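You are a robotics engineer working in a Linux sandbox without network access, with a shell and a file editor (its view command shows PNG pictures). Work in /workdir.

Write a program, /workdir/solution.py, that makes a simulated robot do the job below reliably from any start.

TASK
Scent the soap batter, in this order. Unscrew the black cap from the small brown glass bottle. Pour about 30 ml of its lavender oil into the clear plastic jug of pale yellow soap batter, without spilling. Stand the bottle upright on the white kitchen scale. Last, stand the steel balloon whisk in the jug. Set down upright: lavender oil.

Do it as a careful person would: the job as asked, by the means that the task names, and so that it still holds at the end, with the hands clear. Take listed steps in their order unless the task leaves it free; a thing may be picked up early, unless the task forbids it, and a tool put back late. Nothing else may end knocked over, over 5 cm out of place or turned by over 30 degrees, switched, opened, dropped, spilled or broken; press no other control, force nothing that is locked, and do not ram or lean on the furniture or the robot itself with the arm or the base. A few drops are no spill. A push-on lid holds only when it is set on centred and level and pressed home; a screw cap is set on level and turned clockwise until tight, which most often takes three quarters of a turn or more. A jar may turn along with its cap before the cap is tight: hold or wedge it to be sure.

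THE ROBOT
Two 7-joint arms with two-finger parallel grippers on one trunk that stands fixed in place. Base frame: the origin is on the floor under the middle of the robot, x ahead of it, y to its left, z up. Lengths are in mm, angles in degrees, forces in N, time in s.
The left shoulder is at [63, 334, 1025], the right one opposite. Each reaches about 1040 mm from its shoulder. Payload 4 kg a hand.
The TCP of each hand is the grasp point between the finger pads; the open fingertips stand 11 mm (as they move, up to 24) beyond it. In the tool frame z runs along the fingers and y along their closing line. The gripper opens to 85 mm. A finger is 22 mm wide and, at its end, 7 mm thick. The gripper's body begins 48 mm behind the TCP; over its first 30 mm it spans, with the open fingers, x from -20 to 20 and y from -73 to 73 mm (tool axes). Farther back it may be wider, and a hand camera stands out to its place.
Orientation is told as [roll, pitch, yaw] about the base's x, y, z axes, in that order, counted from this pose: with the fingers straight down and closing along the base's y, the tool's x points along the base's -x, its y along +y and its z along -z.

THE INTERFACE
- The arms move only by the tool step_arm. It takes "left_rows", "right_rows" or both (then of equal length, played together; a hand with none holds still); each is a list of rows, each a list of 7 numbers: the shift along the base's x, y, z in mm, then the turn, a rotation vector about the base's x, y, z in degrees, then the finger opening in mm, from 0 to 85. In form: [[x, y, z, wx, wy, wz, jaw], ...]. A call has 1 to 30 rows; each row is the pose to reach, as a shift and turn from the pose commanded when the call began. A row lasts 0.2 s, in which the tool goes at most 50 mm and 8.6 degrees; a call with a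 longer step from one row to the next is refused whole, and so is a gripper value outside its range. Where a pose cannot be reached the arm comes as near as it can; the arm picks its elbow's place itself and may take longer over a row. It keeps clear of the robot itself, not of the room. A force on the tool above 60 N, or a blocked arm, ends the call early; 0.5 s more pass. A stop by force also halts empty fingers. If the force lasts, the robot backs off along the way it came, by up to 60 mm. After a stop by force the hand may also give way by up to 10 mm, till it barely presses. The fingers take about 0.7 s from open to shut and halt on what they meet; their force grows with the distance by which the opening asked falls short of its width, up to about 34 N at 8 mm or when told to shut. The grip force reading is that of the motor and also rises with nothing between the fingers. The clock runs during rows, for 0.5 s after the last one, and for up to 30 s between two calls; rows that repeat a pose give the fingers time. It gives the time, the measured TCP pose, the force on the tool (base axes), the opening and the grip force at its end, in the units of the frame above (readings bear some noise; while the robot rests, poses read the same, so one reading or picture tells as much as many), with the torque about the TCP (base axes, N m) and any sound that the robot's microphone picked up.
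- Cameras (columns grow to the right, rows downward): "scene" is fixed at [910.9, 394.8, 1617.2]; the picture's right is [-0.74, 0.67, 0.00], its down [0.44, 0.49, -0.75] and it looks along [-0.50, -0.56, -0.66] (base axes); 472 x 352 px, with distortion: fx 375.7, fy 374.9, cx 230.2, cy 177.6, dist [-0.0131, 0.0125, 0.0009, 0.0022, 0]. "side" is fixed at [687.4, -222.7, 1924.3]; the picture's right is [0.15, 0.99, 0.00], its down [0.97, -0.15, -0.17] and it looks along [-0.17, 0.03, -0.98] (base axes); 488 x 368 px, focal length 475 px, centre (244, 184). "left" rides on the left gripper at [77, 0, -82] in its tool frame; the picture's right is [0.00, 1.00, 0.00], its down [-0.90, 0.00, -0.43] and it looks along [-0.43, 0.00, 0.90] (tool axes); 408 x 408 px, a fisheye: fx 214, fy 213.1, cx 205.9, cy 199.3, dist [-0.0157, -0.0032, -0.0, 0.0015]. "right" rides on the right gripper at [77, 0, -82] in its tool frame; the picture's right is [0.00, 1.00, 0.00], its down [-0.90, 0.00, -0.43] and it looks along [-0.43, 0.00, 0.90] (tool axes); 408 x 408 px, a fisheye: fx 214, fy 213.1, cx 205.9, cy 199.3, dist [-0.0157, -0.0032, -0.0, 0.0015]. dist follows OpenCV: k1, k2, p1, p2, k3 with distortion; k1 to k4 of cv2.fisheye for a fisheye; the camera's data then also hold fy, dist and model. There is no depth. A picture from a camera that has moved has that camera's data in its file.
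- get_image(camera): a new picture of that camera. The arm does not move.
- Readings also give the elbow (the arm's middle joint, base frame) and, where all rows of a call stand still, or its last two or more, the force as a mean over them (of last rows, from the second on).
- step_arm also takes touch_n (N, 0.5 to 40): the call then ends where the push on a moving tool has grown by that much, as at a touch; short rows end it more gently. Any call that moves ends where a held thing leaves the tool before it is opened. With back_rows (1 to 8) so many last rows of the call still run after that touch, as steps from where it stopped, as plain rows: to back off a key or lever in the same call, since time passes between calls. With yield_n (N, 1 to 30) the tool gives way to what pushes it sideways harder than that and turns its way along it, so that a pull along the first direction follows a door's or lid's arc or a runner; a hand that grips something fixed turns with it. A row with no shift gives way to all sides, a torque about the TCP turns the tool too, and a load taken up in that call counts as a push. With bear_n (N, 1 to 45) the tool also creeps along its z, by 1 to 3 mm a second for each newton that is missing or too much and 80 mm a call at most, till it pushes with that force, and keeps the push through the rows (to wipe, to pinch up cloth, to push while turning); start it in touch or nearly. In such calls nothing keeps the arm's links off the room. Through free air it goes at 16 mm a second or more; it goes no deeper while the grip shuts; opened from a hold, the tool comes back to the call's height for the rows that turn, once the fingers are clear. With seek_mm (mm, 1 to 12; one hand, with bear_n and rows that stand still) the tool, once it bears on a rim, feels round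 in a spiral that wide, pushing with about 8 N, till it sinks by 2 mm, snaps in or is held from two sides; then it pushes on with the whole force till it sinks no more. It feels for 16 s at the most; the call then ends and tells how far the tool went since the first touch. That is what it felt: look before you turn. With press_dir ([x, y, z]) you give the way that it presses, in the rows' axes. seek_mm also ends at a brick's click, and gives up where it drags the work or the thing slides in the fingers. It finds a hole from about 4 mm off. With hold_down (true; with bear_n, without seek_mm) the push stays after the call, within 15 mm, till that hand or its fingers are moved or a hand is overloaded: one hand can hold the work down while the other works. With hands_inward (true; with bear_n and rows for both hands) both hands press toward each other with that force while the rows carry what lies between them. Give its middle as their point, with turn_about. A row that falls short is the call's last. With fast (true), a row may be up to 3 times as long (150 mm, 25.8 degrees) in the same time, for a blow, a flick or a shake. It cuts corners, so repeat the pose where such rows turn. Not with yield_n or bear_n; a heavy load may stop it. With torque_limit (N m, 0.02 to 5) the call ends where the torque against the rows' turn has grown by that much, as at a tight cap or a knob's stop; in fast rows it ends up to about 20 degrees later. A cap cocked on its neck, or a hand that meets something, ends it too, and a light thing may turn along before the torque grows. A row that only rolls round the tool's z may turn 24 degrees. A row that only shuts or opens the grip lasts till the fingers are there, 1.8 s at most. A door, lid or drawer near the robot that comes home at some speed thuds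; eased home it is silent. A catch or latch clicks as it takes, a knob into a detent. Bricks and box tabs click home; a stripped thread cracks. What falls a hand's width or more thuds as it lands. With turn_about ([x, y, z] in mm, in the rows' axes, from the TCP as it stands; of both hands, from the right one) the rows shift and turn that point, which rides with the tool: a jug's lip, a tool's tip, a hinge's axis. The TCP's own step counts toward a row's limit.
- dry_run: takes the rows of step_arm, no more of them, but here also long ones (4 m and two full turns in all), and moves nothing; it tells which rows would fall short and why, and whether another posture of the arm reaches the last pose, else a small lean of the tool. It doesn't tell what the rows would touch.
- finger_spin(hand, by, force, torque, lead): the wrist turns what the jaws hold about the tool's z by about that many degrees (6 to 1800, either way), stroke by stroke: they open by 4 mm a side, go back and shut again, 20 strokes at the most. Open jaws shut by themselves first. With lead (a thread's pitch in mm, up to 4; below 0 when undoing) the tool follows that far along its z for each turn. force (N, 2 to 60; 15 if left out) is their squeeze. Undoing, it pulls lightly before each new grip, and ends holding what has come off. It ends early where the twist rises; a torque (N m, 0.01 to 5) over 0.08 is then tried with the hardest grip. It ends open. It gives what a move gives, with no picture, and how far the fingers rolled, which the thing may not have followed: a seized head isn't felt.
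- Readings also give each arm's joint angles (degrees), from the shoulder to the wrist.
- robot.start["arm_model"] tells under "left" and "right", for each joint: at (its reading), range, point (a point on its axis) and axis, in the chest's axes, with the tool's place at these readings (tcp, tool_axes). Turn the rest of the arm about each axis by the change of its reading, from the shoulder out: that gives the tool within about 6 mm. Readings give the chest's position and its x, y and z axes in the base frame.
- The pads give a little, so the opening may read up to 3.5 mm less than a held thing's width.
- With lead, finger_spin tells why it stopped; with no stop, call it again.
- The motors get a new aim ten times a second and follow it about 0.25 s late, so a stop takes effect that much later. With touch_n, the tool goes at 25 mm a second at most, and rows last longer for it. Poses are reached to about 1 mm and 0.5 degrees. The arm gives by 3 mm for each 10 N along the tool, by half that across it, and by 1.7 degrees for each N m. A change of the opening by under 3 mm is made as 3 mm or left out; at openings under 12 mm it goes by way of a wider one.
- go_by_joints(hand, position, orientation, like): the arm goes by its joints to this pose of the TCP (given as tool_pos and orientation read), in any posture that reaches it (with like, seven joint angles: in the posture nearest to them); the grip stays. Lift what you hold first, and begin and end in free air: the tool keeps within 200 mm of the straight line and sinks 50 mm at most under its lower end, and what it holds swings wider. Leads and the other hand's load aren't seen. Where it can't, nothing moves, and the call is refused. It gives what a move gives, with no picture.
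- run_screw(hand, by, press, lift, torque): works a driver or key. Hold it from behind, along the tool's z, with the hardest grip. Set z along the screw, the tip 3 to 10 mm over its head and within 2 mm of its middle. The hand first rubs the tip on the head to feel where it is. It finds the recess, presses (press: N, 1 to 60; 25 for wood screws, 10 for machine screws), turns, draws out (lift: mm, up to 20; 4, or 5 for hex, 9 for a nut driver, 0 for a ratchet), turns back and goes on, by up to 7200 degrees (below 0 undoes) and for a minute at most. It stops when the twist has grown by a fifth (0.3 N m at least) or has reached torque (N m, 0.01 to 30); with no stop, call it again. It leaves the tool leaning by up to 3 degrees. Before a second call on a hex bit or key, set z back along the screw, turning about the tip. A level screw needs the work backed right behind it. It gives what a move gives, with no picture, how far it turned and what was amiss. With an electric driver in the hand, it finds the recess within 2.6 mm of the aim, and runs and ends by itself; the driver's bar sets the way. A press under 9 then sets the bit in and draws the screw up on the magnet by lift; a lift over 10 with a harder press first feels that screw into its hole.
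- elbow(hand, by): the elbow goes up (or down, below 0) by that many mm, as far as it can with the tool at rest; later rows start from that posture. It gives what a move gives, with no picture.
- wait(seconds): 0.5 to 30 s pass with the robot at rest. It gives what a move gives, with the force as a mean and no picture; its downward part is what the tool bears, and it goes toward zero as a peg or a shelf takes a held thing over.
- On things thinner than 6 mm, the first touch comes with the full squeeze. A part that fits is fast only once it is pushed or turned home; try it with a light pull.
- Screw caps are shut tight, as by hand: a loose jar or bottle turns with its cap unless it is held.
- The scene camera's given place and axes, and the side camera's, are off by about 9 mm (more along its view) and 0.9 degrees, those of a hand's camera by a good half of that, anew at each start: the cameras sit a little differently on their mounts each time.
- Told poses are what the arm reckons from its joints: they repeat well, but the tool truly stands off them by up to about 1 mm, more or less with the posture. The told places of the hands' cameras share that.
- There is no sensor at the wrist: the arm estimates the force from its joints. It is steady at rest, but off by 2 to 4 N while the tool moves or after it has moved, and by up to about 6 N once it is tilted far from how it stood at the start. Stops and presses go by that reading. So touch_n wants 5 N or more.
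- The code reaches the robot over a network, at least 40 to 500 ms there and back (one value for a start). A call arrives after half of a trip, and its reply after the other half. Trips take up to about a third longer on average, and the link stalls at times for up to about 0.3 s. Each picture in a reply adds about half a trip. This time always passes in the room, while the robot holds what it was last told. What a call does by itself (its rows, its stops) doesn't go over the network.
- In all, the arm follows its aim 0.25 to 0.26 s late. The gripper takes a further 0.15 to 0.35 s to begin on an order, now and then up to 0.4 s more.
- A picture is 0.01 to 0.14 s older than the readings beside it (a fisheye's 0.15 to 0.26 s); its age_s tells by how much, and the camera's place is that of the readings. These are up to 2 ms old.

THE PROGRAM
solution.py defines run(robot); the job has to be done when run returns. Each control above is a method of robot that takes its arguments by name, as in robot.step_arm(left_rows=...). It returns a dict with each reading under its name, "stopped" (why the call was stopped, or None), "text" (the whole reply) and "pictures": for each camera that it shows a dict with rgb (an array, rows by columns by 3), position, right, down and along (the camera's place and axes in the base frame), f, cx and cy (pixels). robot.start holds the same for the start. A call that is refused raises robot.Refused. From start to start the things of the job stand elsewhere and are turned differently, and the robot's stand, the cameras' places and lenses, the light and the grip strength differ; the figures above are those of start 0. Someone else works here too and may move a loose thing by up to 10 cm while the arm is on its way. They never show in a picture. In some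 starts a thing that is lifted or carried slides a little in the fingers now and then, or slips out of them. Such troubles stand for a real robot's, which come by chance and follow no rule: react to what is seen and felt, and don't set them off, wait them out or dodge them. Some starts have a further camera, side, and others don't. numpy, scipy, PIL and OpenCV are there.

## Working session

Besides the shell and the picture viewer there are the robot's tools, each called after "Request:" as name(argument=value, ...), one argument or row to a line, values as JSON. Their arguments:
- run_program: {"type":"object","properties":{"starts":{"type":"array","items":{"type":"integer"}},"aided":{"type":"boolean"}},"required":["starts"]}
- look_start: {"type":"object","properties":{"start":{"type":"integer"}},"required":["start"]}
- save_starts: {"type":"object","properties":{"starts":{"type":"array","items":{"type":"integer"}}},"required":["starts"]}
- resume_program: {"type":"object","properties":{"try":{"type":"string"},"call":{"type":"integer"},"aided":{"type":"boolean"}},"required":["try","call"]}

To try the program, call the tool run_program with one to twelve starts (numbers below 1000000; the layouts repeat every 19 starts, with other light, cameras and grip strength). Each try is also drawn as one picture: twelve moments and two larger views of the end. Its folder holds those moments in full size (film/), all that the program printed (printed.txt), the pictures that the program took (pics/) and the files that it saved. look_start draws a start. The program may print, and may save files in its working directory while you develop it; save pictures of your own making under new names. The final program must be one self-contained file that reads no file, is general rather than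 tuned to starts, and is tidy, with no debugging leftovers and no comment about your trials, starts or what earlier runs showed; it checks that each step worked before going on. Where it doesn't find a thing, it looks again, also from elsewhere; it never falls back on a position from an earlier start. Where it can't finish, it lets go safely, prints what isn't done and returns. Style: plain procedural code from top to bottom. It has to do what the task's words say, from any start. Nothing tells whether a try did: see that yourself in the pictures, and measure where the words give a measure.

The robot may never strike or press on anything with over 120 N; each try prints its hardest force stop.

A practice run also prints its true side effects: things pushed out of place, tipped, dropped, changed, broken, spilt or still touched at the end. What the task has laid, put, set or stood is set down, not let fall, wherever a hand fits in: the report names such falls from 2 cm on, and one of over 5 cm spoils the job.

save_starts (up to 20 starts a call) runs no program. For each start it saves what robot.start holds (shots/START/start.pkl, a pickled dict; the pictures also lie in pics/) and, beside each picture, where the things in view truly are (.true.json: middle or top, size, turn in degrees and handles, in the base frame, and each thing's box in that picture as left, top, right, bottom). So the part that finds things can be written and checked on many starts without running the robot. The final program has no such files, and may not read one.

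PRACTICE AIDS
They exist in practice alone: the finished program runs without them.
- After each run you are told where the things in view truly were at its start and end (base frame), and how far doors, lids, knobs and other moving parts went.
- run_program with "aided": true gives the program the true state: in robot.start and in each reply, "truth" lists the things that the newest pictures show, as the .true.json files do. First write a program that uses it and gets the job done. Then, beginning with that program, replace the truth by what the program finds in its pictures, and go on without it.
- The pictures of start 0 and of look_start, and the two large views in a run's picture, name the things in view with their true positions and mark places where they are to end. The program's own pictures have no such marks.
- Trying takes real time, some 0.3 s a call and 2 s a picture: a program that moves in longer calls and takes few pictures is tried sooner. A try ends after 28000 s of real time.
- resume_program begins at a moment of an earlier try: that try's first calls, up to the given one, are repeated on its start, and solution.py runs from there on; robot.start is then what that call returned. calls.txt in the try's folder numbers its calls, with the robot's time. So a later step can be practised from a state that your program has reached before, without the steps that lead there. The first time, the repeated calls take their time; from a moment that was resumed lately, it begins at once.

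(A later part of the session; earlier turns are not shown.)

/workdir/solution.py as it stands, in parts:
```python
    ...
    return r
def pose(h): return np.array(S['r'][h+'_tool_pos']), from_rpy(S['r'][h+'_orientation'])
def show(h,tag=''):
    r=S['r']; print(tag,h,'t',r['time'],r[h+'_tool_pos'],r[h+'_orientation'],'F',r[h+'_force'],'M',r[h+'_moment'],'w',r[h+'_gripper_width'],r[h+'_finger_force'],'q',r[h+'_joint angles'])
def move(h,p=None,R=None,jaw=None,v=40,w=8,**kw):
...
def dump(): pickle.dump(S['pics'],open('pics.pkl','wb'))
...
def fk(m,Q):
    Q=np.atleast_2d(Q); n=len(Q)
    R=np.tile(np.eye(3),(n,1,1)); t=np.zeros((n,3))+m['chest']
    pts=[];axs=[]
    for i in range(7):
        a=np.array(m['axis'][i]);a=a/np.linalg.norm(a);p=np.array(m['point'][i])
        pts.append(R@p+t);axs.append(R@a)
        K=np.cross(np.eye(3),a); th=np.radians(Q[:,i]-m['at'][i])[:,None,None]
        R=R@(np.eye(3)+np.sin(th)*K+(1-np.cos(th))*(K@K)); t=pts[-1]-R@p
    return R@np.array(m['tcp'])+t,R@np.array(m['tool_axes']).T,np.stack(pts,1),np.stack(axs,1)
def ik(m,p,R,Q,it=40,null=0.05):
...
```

View /workdir/dev/a.png

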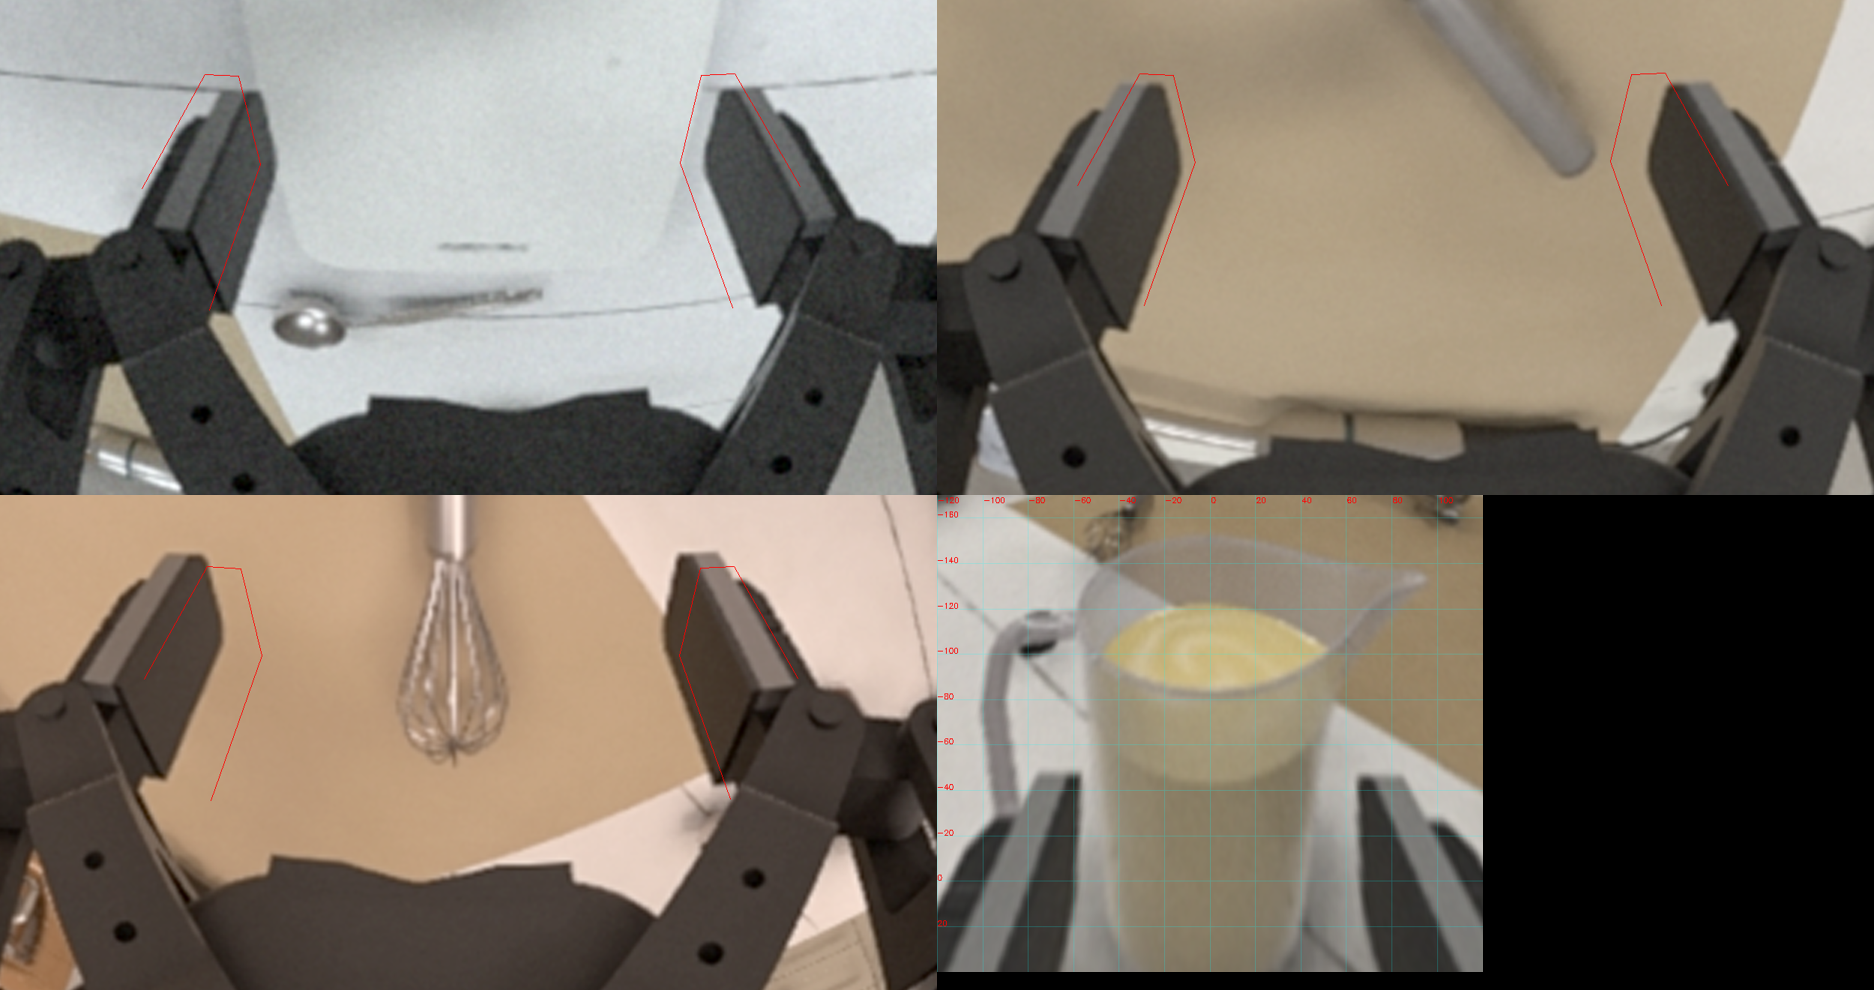

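```bash
cd /workdir && cat > dev/p1_base.py <<'E'
"""Scent the soap batter: uncap the oil, pour 30 ml, bottle on the scale, whisk in the jug.

Lengths are in mm and angles in degrees. A pose is a 4 x 4 matrix in the base frame.
`st` is a dict with the robot, its newest readings and the places of the things last seen.
A step that goes wrong raises RuntimeError.
"""
import itertools

import cv2
import numpy as np
from scipy import ndimage, optimize
from scipy.spatial.transform import Rotation

UP = np.array([0.0, 0.0, 1.0])
FINGERS_DOWN = np.diag([-1.0, 1.0, -1.0])
OTHER = {"left": "right", "right": "left"}

# Sizes of the things; heights are counted from the table top.
TABLE = 800.0
BOTTLE_RADIUS, BOTTLE_HEIGHT, NECK_RADIUS = 20.0, 85.0, 10.3
CAP_RADIUS, CAP_HEIGHT, CAP_TOP = 14.3, 15.0, 88.0
JUG_RADIUS, JUG_HEIGHT, JUG_REACH = 54.0, 120.0, 102.0
SCALE_HALF_LENGTH, SCALE_HALF_WIDTH, SCALE_HEIGHT, PAN_OFFSET = 110.0, 85.0, 18.0, 18.0
WHISK_LENGTH, BALLOON_RADIUS, HANDLE_RADIUS, WHISK_SLOPE = 206.0, 23.0, 9.0, 4.7


# ---------------------------------------------------------------- geometry

def heading(azimuth):
    return np.array([np.cos(np.radians(azimuth)), np.sin(np.radians(azimuth)), 0.0])


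def azimuth_of(vector):
    return np.degrees(np.arctan2(vector[1], vector[0]))


def angle_apart(a, b):
    return abs((a - b + 180.0) % 360.0 - 180.0)


def turn(vector):
    return Rotation.from_rotvec(np.asarray(vector, float), degrees=True).as_matrix()


def turn_between(a, b):
    return Rotation.from_matrix(b[:3, :3] @ a[:3, :3].T).as_rotvec(degrees=True)


def pose_at(place, axes, point=(0.0, 0.0, 0.0)):
    """The pose with these axes that brings a point of the tool frame to this place."""
    pose = np.eye(4)
    pose[:3, :3] = axes
    pose[:3, 3] = np.asarray(place, float) - axes @ np.asarray(point, float)
    return pose


def shifted(pose, by):
    return pose_at(pose[:3, 3] + by, pose[:3, :3])


def placed(pose, points):
    return np.asarray(points, float) @ pose[:3, :3].T + pose[:3, 3]


def blend(a, b, share):
    return pose_at(a[:3, 3] + share * (b[:3, 3] - a[:3, 3]), turn(share * turn_between(a, b)) @ a[:3, :3])


def facing(azimuth, dip):
    """Tool axes with the fingers toward an azimuth, dipped below level, and the camera on top."""
    z = heading(azimuth) * np.cos(np.radians(dip)) - UP * np.sin(np.radians(dip))
    y = heading(azimuth - 90.0)
    return np.column_stack([np.cross(y, z), y, z])


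# ---------------------------------------------------------------- moving

def tool(st, hand):
    axes = Rotation.from_euler("xyz", st["now"][hand + "_orientation"], degrees=True).as_matrix()
    return pose_at(st["now"][hand + "_tool_pos"], axes @ FINGERS_DOWN)


def joints(st, hand):
    return np.array(st["now"][hand + "_joint angles"], float)


def opening(st, hand):
    return st["now"][hand + "_gripper_width"]


def holds(st, hand, width):
    return st["jaw"][hand] == 0 and width - 5.0 < opening(st, hand) < width + 3.0


def is_near(a, b, mm, degrees):
    return np.linalg.norm(a[:3, 3] - b[:3, 3]) < mm and np.linalg.norm(turn_between(a, b)) < degrees


def rest(st, seconds):
    st["now"].update(st["robot"].wait(seconds=seconds))


def step(st, hand, poses, mm=25.0, degrees=6.0, ease=False, **options):
    """Move through the poses, at most mm and degrees a row. Returns why it stopped early, or None."""
    aims = [st["aim"][hand]]
    for goal in poses:
        begin = aims[-1]
        need = max(np.linalg.norm(goal[:3, 3] - begin[:3, 3]) / mm,
                   np.linalg.norm(turn_between(begin, goal)) / degrees, 1.0)
        shares = np.linspace(0.0, 1.0, int(np.ceil(need * (1.6 if ease else 1.0))) + 1)[1:]
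        aims += [blend(begin, goal, (1.0 - np.cos(np.pi * s)) / 2.0 if ease else s) for s in shares]
    for first in range(0, len(aims) - 1, 30):
        begin, part = aims[first], aims[first + 1:first + 31]
        rows = [[*(aim[:3, 3] - begin[:3, 3]).tolist(), *turn_between(begin, aim).tolist(), st["jaw"][hand]]
                for aim in part]
        reply = st["robot"].step_arm(**{hand + "_rows": rows}, **options)
        st["now"].update(reply)
        followed = not reply["stopped"] and is_near(tool(st, hand), part[-1], 8.0, 4.0)
        st["aim"][hand] = part[-1] if followed else tool(st, hand)
        if not followed:
            return reply["stopped"] or "the arm fell short of its aim"
    return None


def move(st, hand, poses, **options):
    stopped = step(st, hand, poses, **options)
    if stopped:
        raise RuntimeError(stopped)


def set_jaw(st, hand, width):
    st["jaw"][hand] = float(width)
    step(st, hand, [st["aim"][hand]])


def lower_until_touch(st, hand, most):
    """Go straight down until the tool meets something. Returns whether it did."""
    return step(st, hand, [shifted(st["aim"][hand], -most * UP)], mm=2.5, touch_n=6) is not None


# ---------------------------------------------------------------- planning

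# Balls [x, y, z, radius] in the tool frame that cover the hand behind its fingers.
HAND_BALLS = np.array([
    [0, 52, -55, 19], [0, -52, -55, 19], [0, 52, -80, 19], [0, -52, -80, 19], [0, 0, -72, 24],
    [0, 0, -122, 40], [0, 0, -160, 42], [0, 0, -205, 40], [-41, 0, -102, 16], [-41, 0, -116, 16],
    [80, 0, -102, 21], [54, 30, -157, 20], [54, -30, -157, 20]], float)
FINGER_COUNT = 4
HAND_COUNT = FINGER_COUNT + len(HAND_BALLS)
NO_LOAD = np.zeros((0, 4))


def forward(st, hand, q):
    """For each row of joint angles: the TCP, the tool's axes, and each joint's point and axis."""
    arm, chest = st["arms"][hand], st["chest"]
    axes, origin = np.tile(chest[:3, :3], (len(q), 1, 1)), np.tile(chest[:3, 3], (len(q), 1))
    points, lines = [], []
    for i in range(7):
        line, point = np.array(arm["axis"][i]) / np.linalg.norm(arm["axis"][i]), np.array(arm["point"][i])
        points.append(axes @ point + origin)
        lines.append(axes @ line)
        skew, angle = np.cross(np.eye(3), line), np.radians(q[:, i] - arm["at"][i])[:, None, None]
        axes = axes @ (np.eye(3) + np.sin(angle) * skew + (1.0 - np.cos(angle)) * (skew @ skew))
        origin = points[-1] - axes @ point
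    return axes @ arm["tcp"] + origin, axes @ np.transpose(arm["tool_axes"]), np.stack(points, 1), np.stack(lines, 1)


def inverse(st, hand, poses, q, rounds):
    """Bring each posture to its pose with least joint motion, as the arm does. Also gives the miss."""
    low, high = np.transpose(st["arms"][hand]["range"])
    for _ in range(rounds):
        tcp, axes, points, lines = forward(st, hand, q)
        twist = Rotation.from_matrix(poses[:, :3, :3] @ axes.transpose(0, 2, 1)).as_rotvec()
        error = np.hstack([(poses[:, :3, 3] - tcp) / 300.0, twist])
        slopes = np.concatenate([np.cross(lines, tcp[:, None] - points) / 300.0, lines], 2)
        normal = slopes.transpose(0, 2, 1) @ slopes + 1e-3 * np.eye(6)
        change = (slopes @ np.linalg.solve(normal, error[..., None]))[..., 0]
        q = np.clip(q + np.degrees(change / np.maximum(1.0, 2.0 * np.abs(change).max(1, keepdims=True))), low, high)
    return q, 300.0 * np.linalg.norm(error, axis=1)


def arm_balls(st, hand, q, jaw):
    """Centres and radii of balls that cover the fingers, the hand and then the links, for each posture."""
    tcp, axes, points, _ = forward(st, hand, q)
    fingers = [[0, side * (jaw / 2 + out), z, radius] for out, z, radius in ((5, 3, 14), (15, -28, 19)) for side in (1, -1)]
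    balls = np.vstack([fingers, HAND_BALLS, [[0, 0, -255, 48]]])
    shoulder, elbow, wrist = points[:, 1], points[:, 3], points[:, 5]
    links = [a + share * (b - a) for a, b in ((wrist, elbow), (elbow, shoulder)) for share in np.arange(5) / 5]
    centres = np.concatenate([balls[:, :3] @ axes.transpose(0, 2, 1) + tcp[:, None], np.stack(links, 1)], 1)
    return centres, np.concatenate([balls[:, 3], np.full(len(links), 60.0)])


def gap_to_block(points, place, azimuth, half_length, half_width, rounding, height):
    """Distance of points from an upright block with rounded corners that stands on the table."""
    offset = points - place
    along = np.maximum(np.abs(offset @ heading(azimuth)) - half_length, 0.0)
    across = np.maximum(np.abs(offset @ heading(azimuth + 90.0)) - half_width, 0.0)
    beside, above = np.hypot(along, across) - rounding, points[..., 2] - TABLE - height
    return np.where((beside > 0) & (above > 0), np.hypot(beside, above), np.maximum(beside, above))


def gap_to_things(st, points, ignore=()):
    """Distance of points from the nearest thing that is known to be on the table."""
    shapes = {"bottle": [(0, 0, BOTTLE_RADIUS, CAP_TOP)], "cap": [(0, 0, CAP_RADIUS, CAP_HEIGHT)],
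              "jug": [(0, 0, JUG_RADIUS, JUG_HEIGHT), (JUG_REACH - 18, 0, 18, JUG_HEIGHT)],
              "scale": [(SCALE_HALF_LENGTH, SCALE_HALF_WIDTH, 0, SCALE_HEIGHT + 3)],
              "whisk": [(WHISK_LENGTH / 2 - BALLOON_RADIUS, 0, BALLOON_RADIUS, 2 * BALLOON_RADIUS)]}
    gap = np.full(points.shape[:-1], 500.0)
    for name, thing in st["things"].items():
        if name not in ignore:
            for shape in shapes[name]:
                gap = np.minimum(gap, gap_to_block(points, thing["place"], thing["azimuth"], *shape))
    return gap


def clearances(st, hand, q, jaw, ignore=(), hands_meet=False):
    """For each posture the gaps: hand to table and things, links to them, and arm to the robot itself."""
    centres, radii = arm_balls(st, hand, q, jaw)
    room = np.minimum(gap_to_things(st, centres, ignore), centres[..., 2] - TABLE) - radii
    others, other_radii = arm_balls(st, OTHER[hand], joints(st, OTHER[hand])[None], opening(st, OTHER[hand]))
    squares = (centres ** 2).sum(2)[..., None] + (others[0] ** 2).sum(1) - 2.0 * centres @ others[0].T
    apart = np.sqrt(np.maximum(squares, 0.0)) - radii[:, None] - other_radii
    if hands_meet:
        apart[:, :HAND_COUNT, :HAND_COUNT] = np.inf
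    robot = np.minimum(apart.min(2), np.linalg.norm(centres[..., :2] - st["chest"][:2, 3], axis=2) - 50.0 - radii)
    for shoulder in st["shoulders"].values():
        column = gap_to_block(centres[:, :HAND_COUNT + 3], shoulder, 0, 0, 0, 55, shoulder[2] + 55 - TABLE)
        robot[:, :HAND_COUNT + 3] = np.minimum(robot[:, :HAND_COUNT + 3], column - radii[:HAND_COUNT + 3])
    return room[:, :HAND_COUNT].min(1), room[:, HAND_COUNT:].min(1), robot.min(1)


def plan(st, hand, paths, costs, jaw, from_here=False, seeds=10, **allow):
    """Rank paths (equally long lists of poses) by cost, joint room and clearance.

    Gives (cost, number of the path, posture at its first pose) for each one the arm can follow, best first.
    """
    paths = np.array(paths)
    low, high = np.transpose(st["arms"][hand]["range"])
    which = np.repeat(np.arange(len(paths)), 1 if from_here else seeds)
    q = np.tile(joints(st, hand), (len(which), 1))
    if not from_here:
        fresh = np.arange(len(which)) % seeds > 0
        q[fresh] = st["random"].uniform([-70, 0, -60, 40, -130, -90, -170], [90, 60, 60, 130, 130, 90, 170], (fresh.sum(), 7))
        q = inverse(st, hand, paths[which, 0], q, 22)[0]
    first = q.copy()
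    cost = np.asarray(costs, float)[which] + 0.01 * np.abs(q - joints(st, hand)).sum(1)
    worst = np.zeros(len(which))
    for k in range(paths.shape[1]):
        before = q
        q, miss = inverse(st, hand, paths[which, k], q, 6)
        hand_gap, link_gap, robot_gap = clearances(st, hand, q, jaw, **allow)
        joint_room = np.minimum(q - low, high - q)
        elbow_height = forward(st, hand, q)[2][:, 3, 2]
        worst = np.maximum(worst, (np.maximum(35.0 - joint_room, 0.0) ** 2).sum(1) / 30.0
                           + 1.5 * np.maximum(20.0 - hand_gap, 0.0) + 0.3 * np.maximum(80.0 - link_gap, 0.0)
                           + 0.5 * np.maximum(80.0 - robot_gap, 0.0) + 0.05 * np.maximum(1250.0 - elbow_height, 0.0))
        cost = cost + 0.02 * np.abs(q - before).sum(1)
        good = (miss < 1.0) & (joint_room.min(1) > 4.0) & (hand_gap > 2.0) & (link_gap > 15.0) & (robot_gap > 20.0)
        which, q, first, cost, worst = which[good], q[good], first[good], cost[good], worst[good]
        if not good.any():
            return []
    order = np.argsort(cost + worst)
    order = order[np.sort(np.unique(which[order], return_index=True)[1])]
    return [(cost[i] + worst[i], which[i], first[i]) for i in order]


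def swing_is_clear(st, hand, q, load):
    """Whether the postures keep the arm and its load off the robot and high over all on the table."""
    tcp, axes, _, _ = forward(st, hand, q)
    centres, radii = arm_balls(st, hand, q, opening(st, hand))
    carried = load[:, :3] @ axes.transpose(0, 2, 1) + tcp[:, None]
    centres, radii = np.concatenate([centres, carried], 1), np.concatenate([radii, load[:, 3]])
    over_clutter = (centres[..., 0] + radii > 700.0) & (centres[..., 1] + radii > 60.0)
    height = (centres[..., 2] - radii - TABLE - np.where(over_clutter, 250.0, JUG_HEIGHT + 25.0)).min(1)
    robot_gap = clearances(st, hand, q, opening(st, hand))[2] - 50.0
    ahead = np.concatenate([tcp[:, None], carried], 1)[..., 0].min(1) - 230.0
    return all(gap.min() >= min(0.0, gap[0] - 3.0, gap[-1] - 3.0) for gap in (height, robot_gap, ahead))


def travel(st, hand, goal, posture, load=NO_LOAD):
    """Swing the arm by its joints, through free air, to a pose in a chosen posture."""
    low, high = np.transpose(st["arms"][hand]["range"])
    shares = np.linspace(0.0, 1.0, 17)[1:, None]
    refusals = 0
    for spread in np.linspace(0.0, 90.0, 900):
        begin = joints(st, hand)
        via = np.clip((begin + posture) / 2.0 + st["random"].normal(0.0, spread + 8.0 * refusals, 7), low + 8.0, high - 8.0)
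        route = np.vstack([begin, begin + shares * (via - begin), via + shares * (posture - via)])
        if not swing_is_clear(st, hand, route, load):
            continue
        try:
            follow_route(st, hand, route, load)
            return move(st, hand, [goal])
        except st["robot"].Refused:
            refusals += 1
            if refusals > 8:
                break
    raise RuntimeError("no free way for the %s arm" % hand)


def follow_route(st, hand, route, load):
    """Go along a list of postures in legs that are each nearly straight and clear."""
    tcp, axes, _, _ = forward(st, hand, route)
    at = 0
    while at < len(route) - 1:
        for to in range(len(route) - 1, at, -1):
            leg = np.linspace(route[at], route[to], 17)
            stray = forward(st, hand, leg)[0] - np.linspace(tcp[at], tcp[to], 17)
            if np.linalg.norm(stray, axis=1).max() < 70.0 and stray[:, 2].min() > -25.0 and swing_is_clear(st, hand, leg, load):
                break
        angles = Rotation.from_matrix(axes[to] @ FINGERS_DOWN).as_euler("xyz", degrees=True)
        reply = st["robot"].go_by_joints(hand=hand, position=tcp[to].tolist(), orientation=angles.tolist(),
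                                         like=route[to].tolist())
        st["now"].update(reply)
        st["aim"][hand] = pose_at(tcp[to], axes[to])
        if reply["stopped"] or not is_near(tool(st, hand), st["aim"][hand], 8.0, 4.0):
            st["aim"][hand] = tool(st, hand)
            raise RuntimeError(reply["stopped"] or "the arm fell short of its aim")
        at = to


def go_to_one_of(st, hand, poses):
    """Swing the arm to the handiest of these poses."""
    ranked = plan(st, hand, [[pose] for pose in poses], np.zeros(len(poses)), opening(st, hand), seeds=20)
    if not ranked:
        raise RuntimeError("the %s arm cannot reach a place to look from" % hand)
    _, number, posture = ranked[0]
    if not is_near(tool(st, hand), poses[number], 5.0, 3.0):
        travel(st, hand, poses[number], posture)


def park(st, hand):
    """Take the hand to its own side of the table, high up, with its camera looking down."""
    side = np.sign(st["shoulders"][hand][1])
    go_to_one_of(st, hand, [pose_at([430.0, side * y, TABLE + 380.0], facing(0.0, 60.0)) for y in (480.0, 600.0)])


E
cat > dev/p3_job.py <<'E'
# ---------------------------------------------------------------- the bottle and its cap

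GRIP_DIP, GRIP_HEIGHT = 25.0, 40.0
GRIP_POINT = np.array([0.0, 0.0, 6.0])
BOTTLE_AXIS = facing(0.0, GRIP_DIP).T @ UP
BOTTLE_FOOT = GRIP_POINT - GRIP_HEIGHT * BOTTLE_AXIS
BOTTLE_MOUTH = BOTTLE_FOOT + BOTTLE_HEIGHT * BOTTLE_AXIS
CAP_POINT = np.array([0.0, 0.0, 8.0])
CAP_STROKE, CAP_LEAD = 60.0, 3.5


def bottle_pose(foot, azimuth):
    """The left tool's pose when it holds the bottle upright with its foot at this place."""
    return pose_at(foot, facing(azimuth, GRIP_DIP), BOTTLE_FOOT)


def approach(grip):
    """Poses over, before and at a grip from the side."""
    before = shifted(grip, -65.0 * grip[:3, 2])
    return [shifted(before, 120.0 * UP), before, shifted(grip, -30.0 * grip[:3, 2]), grip]


def leave_bottle(st):
    set_jaw(st, "left", 70.0)
    move(st, "left", approach(st["aim"]["left"])[1::-1], mm=15.0)


def grip_bottle(st):
    """Take the bottle round its body with the left hand, looking again at each stage of the way."""
    for _ in range(6):
        place = st["things"]["bottle"]["place"]
        azimuths = np.arange(-150.0, 41.0, 10.0)
        toward_jug = azimuth_of(st["things"]["jug"]["place"] - st["shoulders"]["left"])
        paths = [approach(bottle_pose(place, azimuth)) for azimuth in azimuths]
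        ranked = plan(st, "left", paths, 0.1 * angle_apart(azimuths, toward_jug), 70.0, seeds=24, ignore=("bottle",))
        if not ranked:
            raise RuntimeError("the bottle cannot be reached")
        _, number, posture = ranked[0]
        set_jaw(st, "left", 70.0)
        travel(st, "left", paths[number][0], posture)
        for stage, leeway in ((1, 20.0), (3, 12.0), (3, 8.0)):
            seen = sight_bottle(st, look(st, "left"), place, 25.0)
            if seen is None or np.linalg.norm(seen - place) > leeway:
                break
            place = seen
            move(st, "left", [approach(bottle_pose(place, azimuths[number]))[stage]], mm=18.0)
        else:
            set_jaw(st, "left", 46.0)
            set_jaw(st, "left", 0.0)
            if holds(st, "left", 2 * BOTTLE_RADIUS):
                st["things"]["bottle"]["place"] = place
                return
        if tool(st, "left")[2, 3] < TABLE + 150.0:
            leave_bottle(st)
        find(st, "bottle")
    raise RuntimeError("the bottle could not be gripped")


def cap_pose(st, twist, rise):
    """The right tool's pose on the cap of the held bottle, with its camera away from the left hand."""
    left = tool(st, "left")
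    top = placed(left, st["cap top"]) + rise * UP
    return pose_at(top, facing(azimuth_of(left[:3, 2]) + twist, 90.0), CAP_POINT)


def reach_cap(st):
    """Bring the right hand over the cap; where it cannot get there, the left brings the bottle nearer."""
    for _ in range(4):
        over = cap_pose(st, 0.0, 35.0)
        aside = 0.5 * heading(azimuth_of(st["shoulders"]["right"] - over[:3, 3])) + 0.5 * over[:3, 0]
        path = [shifted(over, 75.0 * UP + 60.0 * aside), over, cap_pose(st, -CAP_STROKE / 2, 0.0), cap_pose(st, CAP_STROKE / 2, 0.0)]
        ranked = plan(st, "right", [path], [0.0], 42.0, seeds=60, ignore=("bottle", "jug"), hands_meet=True)
        if ranked:
            set_jaw(st, "right", 46.0)
            travel(st, "right", path[0], ranked[0][2])
            return move(st, "right", [over], mm=20.0)
        left = st["aim"]["left"]
        raised = shifted(left, (TABLE + JUG_HEIGHT + 20.0 - placed(left, BOTTLE_FOOT)[2]) * UP)
        nearer = 0.5 * (np.array([480.0, -60.0, raised[2, 3]]) - raised[:3, 3])
        move(st, "left", [raised, shifted(raised, nearer)], ease=True)
    raise RuntimeError("the cap cannot be reached")


def unscrew_cap(st):
    """Turn the cap in short strokes, which keep the hands apart, until a light pull lifts it."""
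    st["cap top"] = BOTTLE_FOOT + CAP_TOP * BOTTLE_AXIS
    left = tool(st, "left")
    seen = sight_bottle(st, look(st, "left"), placed(left, BOTTLE_FOOT), 5.0)
    if seen is not None:
        st["cap top"] = placed(np.linalg.inv(left), seen + CAP_TOP * UP) * [1.0, 0.0, 1.0]
    reach_cap(st)
    for stroke in range(18):
        rise = min(stroke * CAP_STROKE / 360.0, 1.0) * CAP_LEAD
        move(st, "right", [cap_pose(st, -CAP_STROKE / 2, rise)], mm=10.0, degrees=8.0)
        set_jaw(st, "right", 0.0)
        if not holds(st, "right", 2 * CAP_RADIUS):
            raise RuntimeError("the fingers did not close on the cap")
        rise += CAP_STROKE / 360.0 * CAP_LEAD
        move(st, "right", [cap_pose(st, CAP_STROKE / 2, rise)], degrees=8.0)
        if (stroke + 1) * CAP_STROKE >= 360.0:
            held = st["aim"]["right"]
            if step(st, "right", [shifted(held, 9.0 * UP)], mm=2.0, touch_n=8) is None and holds(st, "right", 2 * CAP_RADIUS):
                move(st, "right", [shifted(held, 22.0 * UP), cap_pose(st, 0.0, 30.0)], mm=8.0)
                if holds(st, "right", 2 * CAP_RADIUS) and holds(st, "left", 2 * BOTTLE_RADIUS):
                    return
                raise RuntimeError("the cap or the bottle slipped as the cap came off")
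            move(st, "right", [held], mm=3.0)
        set_jaw(st, "right", 40.0)
    raise RuntimeError("the cap did not come off")


def put_cap_down(st):
    """Set the cap on a bare spot of the table near the bottle."""
    start = st["aim"]["right"]
    ahead = azimuth_of(start[:3, 0])
    paths, costs = [], []
    for swerve, distance, twist in itertools.product(range(-90, 91, 15), (90.0, 120.0, 160.0, 210.0), (-45.0, 0.0, 45.0)):
        spot = start[:3, 3] + distance * heading(ahead + swerve)
        spot[2] = TABLE
        if not is_bare(st, spot):
            continue
        down = pose_at(spot + CAP_HEIGHT * UP, facing(ahead + twist, 90.0), CAP_POINT)
        over = shifted(down, (start[2, 3] - down[2, 3]) * UP)
        paths.append([over, blend(over, down, 0.5), down])
        costs.append(0.05 * distance + 0.05 * abs(twist) + 0.4 * max(80.0 - gap_to_things(st, spot), 0.0))
    ranked = plan(st, "right", paths, costs, 45.0, from_here=True) if paths else []
    if not ranked:
        raise RuntimeError("there is no free spot for the cap")
    over, _, down = paths[ranked[0][1]]
    move(st, "right", [over, shifted(down, 14.0 * UP)], mm=20.0)
    lower_until_touch(st, "right", 20.0)
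    set_jaw(st, "right", 45.0)
    st["things"]["cap"] = {"place": down[:3, 3], "azimuth": 0.0}
    rise_clear(st, "right")


def rise_clear(st, hand):
    """Lift an empty hand straight up, then on toward its shoulder until it is over all on the table."""
    low = shifted(st["aim"][hand], 40.0 * UP)
    inward = st["shoulders"][hand] - low[:3, 3]
    nearer = np.clip(np.hypot(*inward[:2]) - 620.0, 0.0, 70.0) * heading(azimuth_of(inward))
    step(st, hand, [low, shifted(low, max(TABLE + 200.0 - low[2, 3], 0.0) * UP + nearer)])


# ---------------------------------------------------------------- pouring

POUR_ML = 30.0
LIP_HEIGHT = JUG_HEIGHT + 62.0


def pour_pose(st, azimuth, side, tilt):
    """The left tool's pose with the bottle tilted to one side of the hand and its lip over the batter."""
    way = heading(azimuth + side * 75.0)
    upright = facing(azimuth, GRIP_DIP)
    lip = BOTTLE_MOUTH + NECK_RADIUS * upright.T @ way
    place = st["things"]["jug"]["place"] - 8.0 * way + (LIP_HEIGHT + 45.0 * max(1.0 - (tilt / 56.0) ** 2, 0.0)) * UP
    return pose_at(place, turn(tilt * np.cross(UP, way)) @ upright, lip)


def bottle_tilt(st):
    return np.degrees(np.arccos((tool(st, "left")[:3, :3] @ BOTTLE_AXIS)[2]))


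def lifted(pose):
    """The left tool's pose with the upright bottle raised over the jug's rim."""
    return shifted(pose, (TABLE + JUG_HEIGHT + 22.0 - placed(pose, BOTTLE_FOOT)[2]) * UP)


def carry_to_jug(st):
    """Bring the open bottle upright over the jug. Returns the hand's azimuth and the side to tilt to."""
    high = lifted(st["aim"]["left"])
    ways = list(itertools.product(np.arange(-150.0, 21.0, 10.0), (1.0, -1.0)))
    paths = [[blend(high, pour_pose(st, *way, 0.0), share) for share in (0.0, 0.25, 0.5, 0.75)]
             + [pour_pose(st, *way, tilt) for tilt in range(0, 101, 20)] for way in ways]
    ranked = plan(st, "left", paths, np.zeros(len(ways)), 40.0, from_here=True, ignore=("bottle",))
    if not ranked:
        raise RuntimeError("the jug cannot be reached with the bottle")
    way = ways[ranked[0][1]]
    move(st, "left", [high, pour_pose(st, *way, 0.0)], degrees=4.0, ease=True)
    return way


def pour(st):
    way = carry_to_jug(st)
    move(st, "left", [pour_pose(st, *way, tilt) for tilt in range(8, 57, 8)], degrees=4.0)
    for tilt in np.arange(56.0, 82.0, 2.0):
        move(st, "left", [pour_pose(st, *way, tilt)], degrees=1.0)
        look(st, "left"); look(st, "left")
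    move(st, "left", [pour_pose(st, *way, st["random"].uniform(82, 92))], degrees=0.5)
    rest(st, 6.0)
    print("final tilt", bottle_tilt(st)); look(st, "left")
    move(st, "left", [pour_pose(st, *way, tilt) for tilt in range(72, -1, -8)], degrees=4.0)


def stand_bottle_on_scale(st):
    start = st["aim"]["left"]
    scale = st["things"]["scale"]
    foot = scale["place"] + PAN_OFFSET * heading(scale["azimuth"]) + SCALE_HEIGHT * UP
    azimuths = np.arange(-170.0, 41.0, 10.0)
    paths = [[blend(start, lifted(bottle_pose(foot, azimuth)), share) for share in (0.25, 0.5, 0.75, 1.0)]
             + approach(bottle_pose(foot, azimuth))[::-1] for azimuth in azimuths]
    ranked = plan(st, "left", paths, np.zeros(len(paths)), 70.0, from_here=True, ignore=("bottle",))
    if not ranked:
        raise RuntimeError("the scale cannot be reached with the bottle")
    down = bottle_pose(foot, azimuths[ranked[0][1]])
    move(st, "left", [lifted(down)], degrees=4.0, ease=True)
    look(st, "left")
    move(st, "left", [shifted(down, 22.0 * UP)], ease=True)
    look(st, "left")
    if not lower_until_touch(st, "left", 32.0):
        raise RuntimeError("the bottle did not meet the scale")
    move(st, "left", [shifted(st["aim"]["left"], 0.5 * UP)])
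    leave_bottle(st)
    look(st, "left")
    st["things"]["bottle"] = {"place": foot, "azimuth": 0.0}


# ---------------------------------------------------------------- the whisk

WHISK_JAW, WHISK_LEAN = 34.0, 26.0


def whisk_frame(whisk):
    """Pose of the lying whisk: the origin in the middle of its balloon, x toward the handle, z down."""
    axes = facing(whisk["azimuth"] + 180.0, 90.0 + WHISK_SLOPE)
    return pose_at(whisk["place"] + (WHISK_LENGTH / 2 - BALLOON_RADIUS) * heading(whisk["azimuth"]) + BALLOON_RADIUS * UP, axes)


def whisk_grip(whisk, along, pitch, roll):
    """A grip on the handle with the fingertips just over the table, and how far they pass its axis."""
    frame = whisk_frame(whisk)
    axes = frame[:3, :3] @ turn([roll, 0.0, 0.0]) @ turn([0.0, -pitch, 0.0])
    point = placed(frame, [along, 0.0, 0.0])
    corners = np.array([[x, y, 0.0] for x in (-11.0, 11.0) for y in (-WHISK_JAW / 2 - 7.0, WHISK_JAW / 2 + 7.0)])
    bite = (point[2] + (corners @ axes[2]).min() - TABLE - 1.5) / -axes[2, 2]
    return pose_at(point, axes, [0.0, 0.0, 22.5 - bite]), bite + 1.0


def descent(st, grip):
    """Poses over, before and at a grip from above."""
    before = shifted(grip, -45.0 * grip[:3, 2])
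    inward = heading(azimuth_of(st["shoulders"]["right"] - grip[:3, 3]))
    return [shifted(before, (TABLE + 200.0 - before[2, 3]) * UP + 70.0 * inward), before, grip]


def ways_into_jug(st, in_hand):
    """Paths that stand the held whisk in the jug, leaning on the rim away from the spout, and their costs."""
    jug = st["things"]["jug"]
    paths, costs = [], []
    grip = np.linalg.inv(in_hand)
    unroll = np.degrees(np.arctan2(grip[1, 2], grip[2, 2]))
    for off_handle, spin in itertools.product(range(-100, 101, 25), range(-90, 91, 30)):
        lean = jug["azimuth"] + off_handle
        axes = facing(lean, WHISK_LEAN) @ turn([spin + unroll, 0.0, 0.0])
        down = pose_at(jug["place"] - 7.0 * heading(lean) + (BALLOON_RADIUS + 4.0) * UP, axes) @ grip
        paths.append([shifted(down, (JUG_HEIGHT + 30.0) * UP), shifted(down, 60.0 * UP), down, shifted(down, 25.0 * UP - 70.0 * down[:3, 2])])
        costs.append(0.08 * abs(off_handle) + 0.1 * abs(spin))
    return paths, costs


def whisk_balls(in_hand):
    along = np.array([[x, 0.0, 0.0] for x in (0.0, 45.0, 90.0, 135.0, 175.0)])
    return np.column_stack([placed(in_hand, along), [BALLOON_RADIUS, 18.0, 12.0, 12.0, 12.0]])


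def choose_whisk_grip(st):
    whisk = st["things"]["whisk"]
    styles = list(itertools.product((135.0, 150.0), (-20.0, -10.0, 0.0, 10.0, 20.0, 30.0), (-20.0, -12.0, -6.0, 0.0, 6.0, 12.0, 20.0)))
    styles = [style for style in styles if whisk_grip(whisk, *style)[1] > 3.0]
    grips = [whisk_grip(whisk, *style) for style in styles]
    ranked = plan(st, "right", [descent(st, grip) for grip, _ in grips], [-6.0 * bite for _, bite in grips], WHISK_JAW, ignore=("whisk",))
    for _, number, posture in ranked[:6]:
        in_hand = np.linalg.inv(grips[number][0]) @ whisk_frame(whisk)
        if plan(st, "right", *ways_into_jug(st, in_hand), WHISK_JAW, ignore=("whisk",)):
            print("grip", styles[number], grips[number][1])
            return styles[number], posture
    raise RuntimeError("the whisk cannot be reached")


def stand_whisk_in_jug(st):
    style, posture = choose_whisk_grip(st)
    grip = whisk_grip(st["things"]["whisk"], *style)[0]
    set_jaw(st, "right", 85.0)
    path = descent(st, grip)
    travel(st, "right", path[0], posture)
    look(st, "right")
    move(st, "right", [path[1]])
    look(st, "right")
    set_jaw(st, "right", WHISK_JAW)
    move(st, "right", [path[2]], mm=10.0)
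    set_jaw(st, "right", 0.0)
    look(st, "right")
    in_hand = np.linalg.inv(tool(st, "right")) @ whisk_frame(st["things"]["whisk"])
    move(st, "right", path[1::-1], mm=20.0)
    paths, costs = ways_into_jug(st, in_hand)
    _, number, posture = plan(st, "right", paths, costs, WHISK_JAW, seeds=20, ignore=("whisk",))[0]
    over, _, down, away = paths[number]
    travel(st, "right", over, posture, whisk_balls(in_hand))
    look(st, "right")
    move(st, "right", [shifted(down, 30.0 * UP)], mm=15.0)
    lower_until_touch(st, "right", 45.0)
    print("touch", tool(st, "right")[2, 3] - down[2, 3]); look(st, "right")
    move(st, "right", [shifted(st["aim"]["right"], 1.0 * UP)])
    set_jaw(st, "right", 26.0)
    set_jaw(st, "right", 60.0)
    move(st, "right", [away], mm=12.0)
    look(st, "right")
    rise_clear(st, "right")


# ---------------------------------------------------------------- the job

def new_state(robot):
    start = robot.start
    st = {"robot": robot, "now": dict(start), "arms": start["arm_model"], "things": {}, "mounts": {}, "white": {},
          "chest": pose_at(start["chest position"], np.transpose(start["chest axes"])),
          "cameras": list(start["pictures"]), "random": np.random.default_rng(0)}
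    st["aim"] = {hand: tool(st, hand) for hand in OTHER}
    st["jaw"] = {hand: 85.0 for hand in OTHER}
    st["shoulders"] = {hand: placed(st["chest"], st["arms"][hand]["point"][1]) for hand in OTHER}
    return st


def run(robot):
    st = new_state(robot)
    survey(st)
    grip_bottle(st)
    unscrew_cap(st)
    put_cap_down(st)
    find(st, "jug")
    park(st, "right")
    pour(st)
    stand_bottle_on_scale(st)
    find(st, "whisk")
    stand_whisk_in_jug(st)
E
cat > dev/p2_truth.py <<'E'
def look(st, name):
    r = st["robot"].get_image(camera=name); use_truth(st, r.get("truth", [])); return r["pictures"][name]
def use_truth(st, T):
    for t in T:
        n = {"lavender oil bottle":"bottle","plastic funnel jug":"jug","kitchen scale pan":"scale","large balloon whisk":"whisk"}.get(t["name"])
        if not n: continue
        p = np.array(t.get("centre", t.get("top"))); p[2] = TABLE; a = t["yaw"]
        if n == "scale": a += 90; p -= PAN_OFFSET * heading(a)
        if n == "jug": p += 5 * heading(a)
        st["things"][n] = {"place": p, "azimuth": a}
def sight_bottle(st, view, near, reach): return st["things"]["bottle"]["place"]
def is_bare(st, spot): return spot[0] > st["things"]["scale"]["place"][0] - 80
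def over(st, hand, place, height):
    ahead = azimuth_of(place - st["shoulders"][hand])
    go_to_one_of(st, hand, [pose_at(place + height * UP - (height * np.tan(np.radians(75 - dip))) * heading(ahead + a), facing(ahead + a, dip), [77, 0, -82]) for a in (-60, -30, 0, 30, 60) for dip in (65, 50)])
def find(st, name):
    hand = "left" if name in ("bottle", "scale") else "right"
    set_jaw(st, hand, 85)
    over(st, hand, st["things"][name]["place"], 300); look(st, hand)
def survey(st):
    use_truth(st, st["robot"].start["truth"])
    go_to_one_of(st, "right", [pose_at([400, -330, TABLE + 350], facing(0, 62))])
    go_to_one_of(st, "left", [pose_at([400, 130, TABLE + 350], facing(0, 62))])
    for c in st["cameras"]: look(st, c)
    find(st, "scale"); find(st, "jug"); park(st, "right")
E
cat > dev/p9_log.py <<'E'


import pickle, sys, time, traceback
_run = run
class _Spy:
    def __init__(s, robot):
        s.r, s.start, s.Refused, s.pics, s.now, s.last, s.log = robot, robot.start, robot.Refused, [], dict(robot.start), {}, open('log.txt', 'w')
    def __getattr__(s, name):
        def call(**kw):
            tag = '/'.join(f.name for f in traceback.extract_stack()[:-1] if f.filename.endswith('solution.py') and f.name not in ('run', '<listcomp>'))
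            try: r = getattr(s.r, name)(**kw)
            except s.Refused as e:
                print('REFUSED', tag, e); print('REFUSED', tag, e, kw, file=s.log); raise
            if name == 'get_image':
                state = {k: v for k, v in s.now.items() if k not in ('pictures', 'text', 'truth', 'arm_model')}
                s.pics.append(dict(r['pictures'][kw['camera']], cam=kw['camera'], tag=tag, truth=r.get('truth'), state=state))
                print('  pic', len(s.pics) - 1, kw['camera'], tag, file=s.log)
                for t in r.get('truth') or []:
                    if any(k in t['name'] for k in ('lavender', 'jug', 'whisk', 'pan')):
                        v = (t.get('centre', t.get('top')), t['yaw'], t.get('tilt'))
                        if s.last.get(t['name']) != v: print('      truth', t['name'], v, file=s.log)
                        s.last[t['name']] = v
            else:
                s.now.update(r); h = kw.get('hand', 'right' if 'right_rows' in kw else 'left')
                extra = [l for l in r['text'].split('\n') if not l.startswith(('left', 'right', 'chest', 'time'))]
                if h + '_tool_pos' in r: print(r.get('time'), tag, h, r[h + '_tool_pos'], r[h + '_orientation'], 'F', r[h + '_force'], 'w', r[h + '_gripper_width'], 'q', [round(a) for a in r[h + '_joint angles']], extra or '', file=s.log)
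                if extra and 'as much as was asked' not in extra[0]: print('NOTE', r.get('time'), tag, extra)
            s.log.flush()
            return r
        return call
def run(robot):
    spy = _Spy(robot)
    try: _run(spy)
    finally:
        pickle.dump(spy.pics, open('pics.pkl', 'wb')); pickle.dump(robot.start, open('start.pkl', 'wb'))
E
cat > dev/p8_weigh.py <<'E'


def _read_scale(st):
    sc = st["things"]["scale"]; d = sc["place"] - 84 * heading(sc["azimuth"])
    go_to_one_of(st, "right", [pose_at(d + 300 * UP - 200 * heading(a), facing(a, 45), [77, 0, -82]) for a in (50, 70, 90)])
    st["robot"].get_image(camera="right")
_pour = pour
def pour(st):
    _stand(st); _read_scale(st); park(st, "right")
    g = shifted(st["aim"]["left"], -120 * UP); g = shifted(g, 65 * g[:3, 2]); move(st, "left", approach(g)[1:], mm=18); set_jaw(st, "left", 46); set_jaw(st, "left", 0)
    _pour(st)
_stand = stand_bottle_on_scale
def stand_bottle_on_scale(st):
    _stand(st); park(st, "left"); _read_scale(st)
E
cat dev/p1_base.py dev/p2_truth.py dev/p3_job.py dev/p8_weigh.py dev/p9_log.py > solution.py
```

```text
(no output)
```

Request:
run_program(
  starts=[1,5],
  aided=true,
)

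```text
start 1: the program ran to its end; ended at 310 s after 184 calls; force stops 0; side effects: none; picture: runs/011_start1/film.png
truly, at the start (base frame, mm): lavender oil bottle middle [538.0, -33.0, 842.0], turned -43.0 degrees; plastic funnel jug middle [436.0, -287.0, 860.0], turned -151.0 degrees; kitchen scale pan top [498.0, 130.0, 818.0], turned -90.0 degrees; large balloon whisk middle [749.0, -337.0, 817.0], turned -81.0 degrees; lavender oil bottle cap middle [538.0, -33.0, 880.0], turned -43.0 degrees; kitchen scale tare button middle [394.0, 75.0, 819.0], slid to -0.0 (shut 0.0, open 2.0)
truly, at the end (base frame, mm): lavender oil bottle middle [493.0, 127.0, 860.0], turned -22.0 degrees; plastic funnel jug middle [436.0, -287.0, 860.0], turned -151.0 degrees; kitchen scale pan top [498.0, 130.0, 818.0], turned -90.0 degrees; large balloon whisk middle [438.0, -312.0, 893.0], turned 104.0 degrees; lavender oil bottle cap middle [657.0, -44.0, 808.0], turned -72.0 degrees; kitchen scale tare button middle [394.0, 75.0, 819.0], slid to -0.0 (shut 0.0, open 2.0)
truly, parts that move: kitchen scale tare button slides from 0 (shut) to 2 (open) mm: -0 at the start, -0 to -0 on the way, -0 at the end; alcohol spray bottle trigger turns from 0 (shut) to 20 (open) degrees: -0 at the start, -0 to -0 on the way, -0 at the end; turbo button slides from 0 (shut) to 2 (open) mm: -0 at the start, -0 to -0 on the way, -0 at the end; blend button slides from 0 (shut) to 2 (open) mm: -0 at the start, -0 to -0 on the way, -0 at the end
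final tilt 82.17177541822652
grip (135.0, 0.0, 0.0) 10.56915510711754
touch -3.5433309566159323

start 5: the program ran to its end; ended at 317 s after 183 calls; force stops 0; side effects: none; picture: runs/011_start5/film.png
truly, at the start (base frame, mm): lavender oil bottle middle [339.0, 11.0, 842.0], turned 3.0 degrees; plastic funnel jug middle [431.0, -323.0, 860.0], turned 62.0 degrees; kitchen scale pan top [448.0, 180.0, 818.0], turned -90.0 degrees; large balloon whisk middle [730.0, -142.0, 817.0], turned 137.0 degrees; lavender oil bottle cap middle [339.0, 11.0, 880.0], turned 3.0 degrees; kitchen scale tare button middle [344.0, 125.0, 819.0], slid to -0.0 (shut 0.0, open 2.0); kitchen scale middle [430.0, 180.0, 809.0], turned -90.0 degrees; steel measuring tablespoon middle [592.0, 139.0, 804.0], turned -82.0 degrees; alcohol spray bottle trigger middle [760.0, 230.0, 980.0], turned to -0.0 degrees (shut 0.0, open 20.0)
truly, at the end (base frame, mm): lavender oil bottle middle [447.0, 176.0, 860.0], turned 55.0 degrees; plastic funnel jug middle [431.0, -323.0, 860.0], turned 62.0 degrees; kitchen scale pan top [448.0, 180.0, 818.0], turned -90.0 degrees; large balloon whisk middle [442.0, -298.0, 891.0], turned -117.0 degrees; lavender oil bottle cap middle [394.0, -192.0, 807.0], turned -27.0 degrees; kraft paper sheet middle [785.0, -344.0, 800.0], its own corners [[562.0, 35.0, 800.0], [549.0, -715.0, 800.0], [1008.0, -723.0, 800.0], [1022.0, 27.0, 800.0]], 100% lying open
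truly, parts that move: kitchen scale tare button slides from 0 (shut) to 2 (open) mm: -0 at the start, -0 to -0 on the way, -0 at the end; alcohol spray bottle trigger turns from 0 (shut) to 20 (open) degrees: -0 at the start, -0 to -0 on the way, -0 at the end; turbo button slides from 0 (shut) to 2 (open) mm: -0 at the start, -0 to -0 on the way, -0 at the end; blend button slides from 0 (shut) to 2 (open) mm: -0 at the start, -0 to -0 on the way, -0 at the end; mixing disc turns from 0 (shut) to 360 (open) degrees: 0 at the start, 0 to 0 on the way, 0 at the end
final tilt 82.96442842579879
grip (135.0, -10.0, 0.0) 10.462680688960523
touch -3.3564107564852748
```

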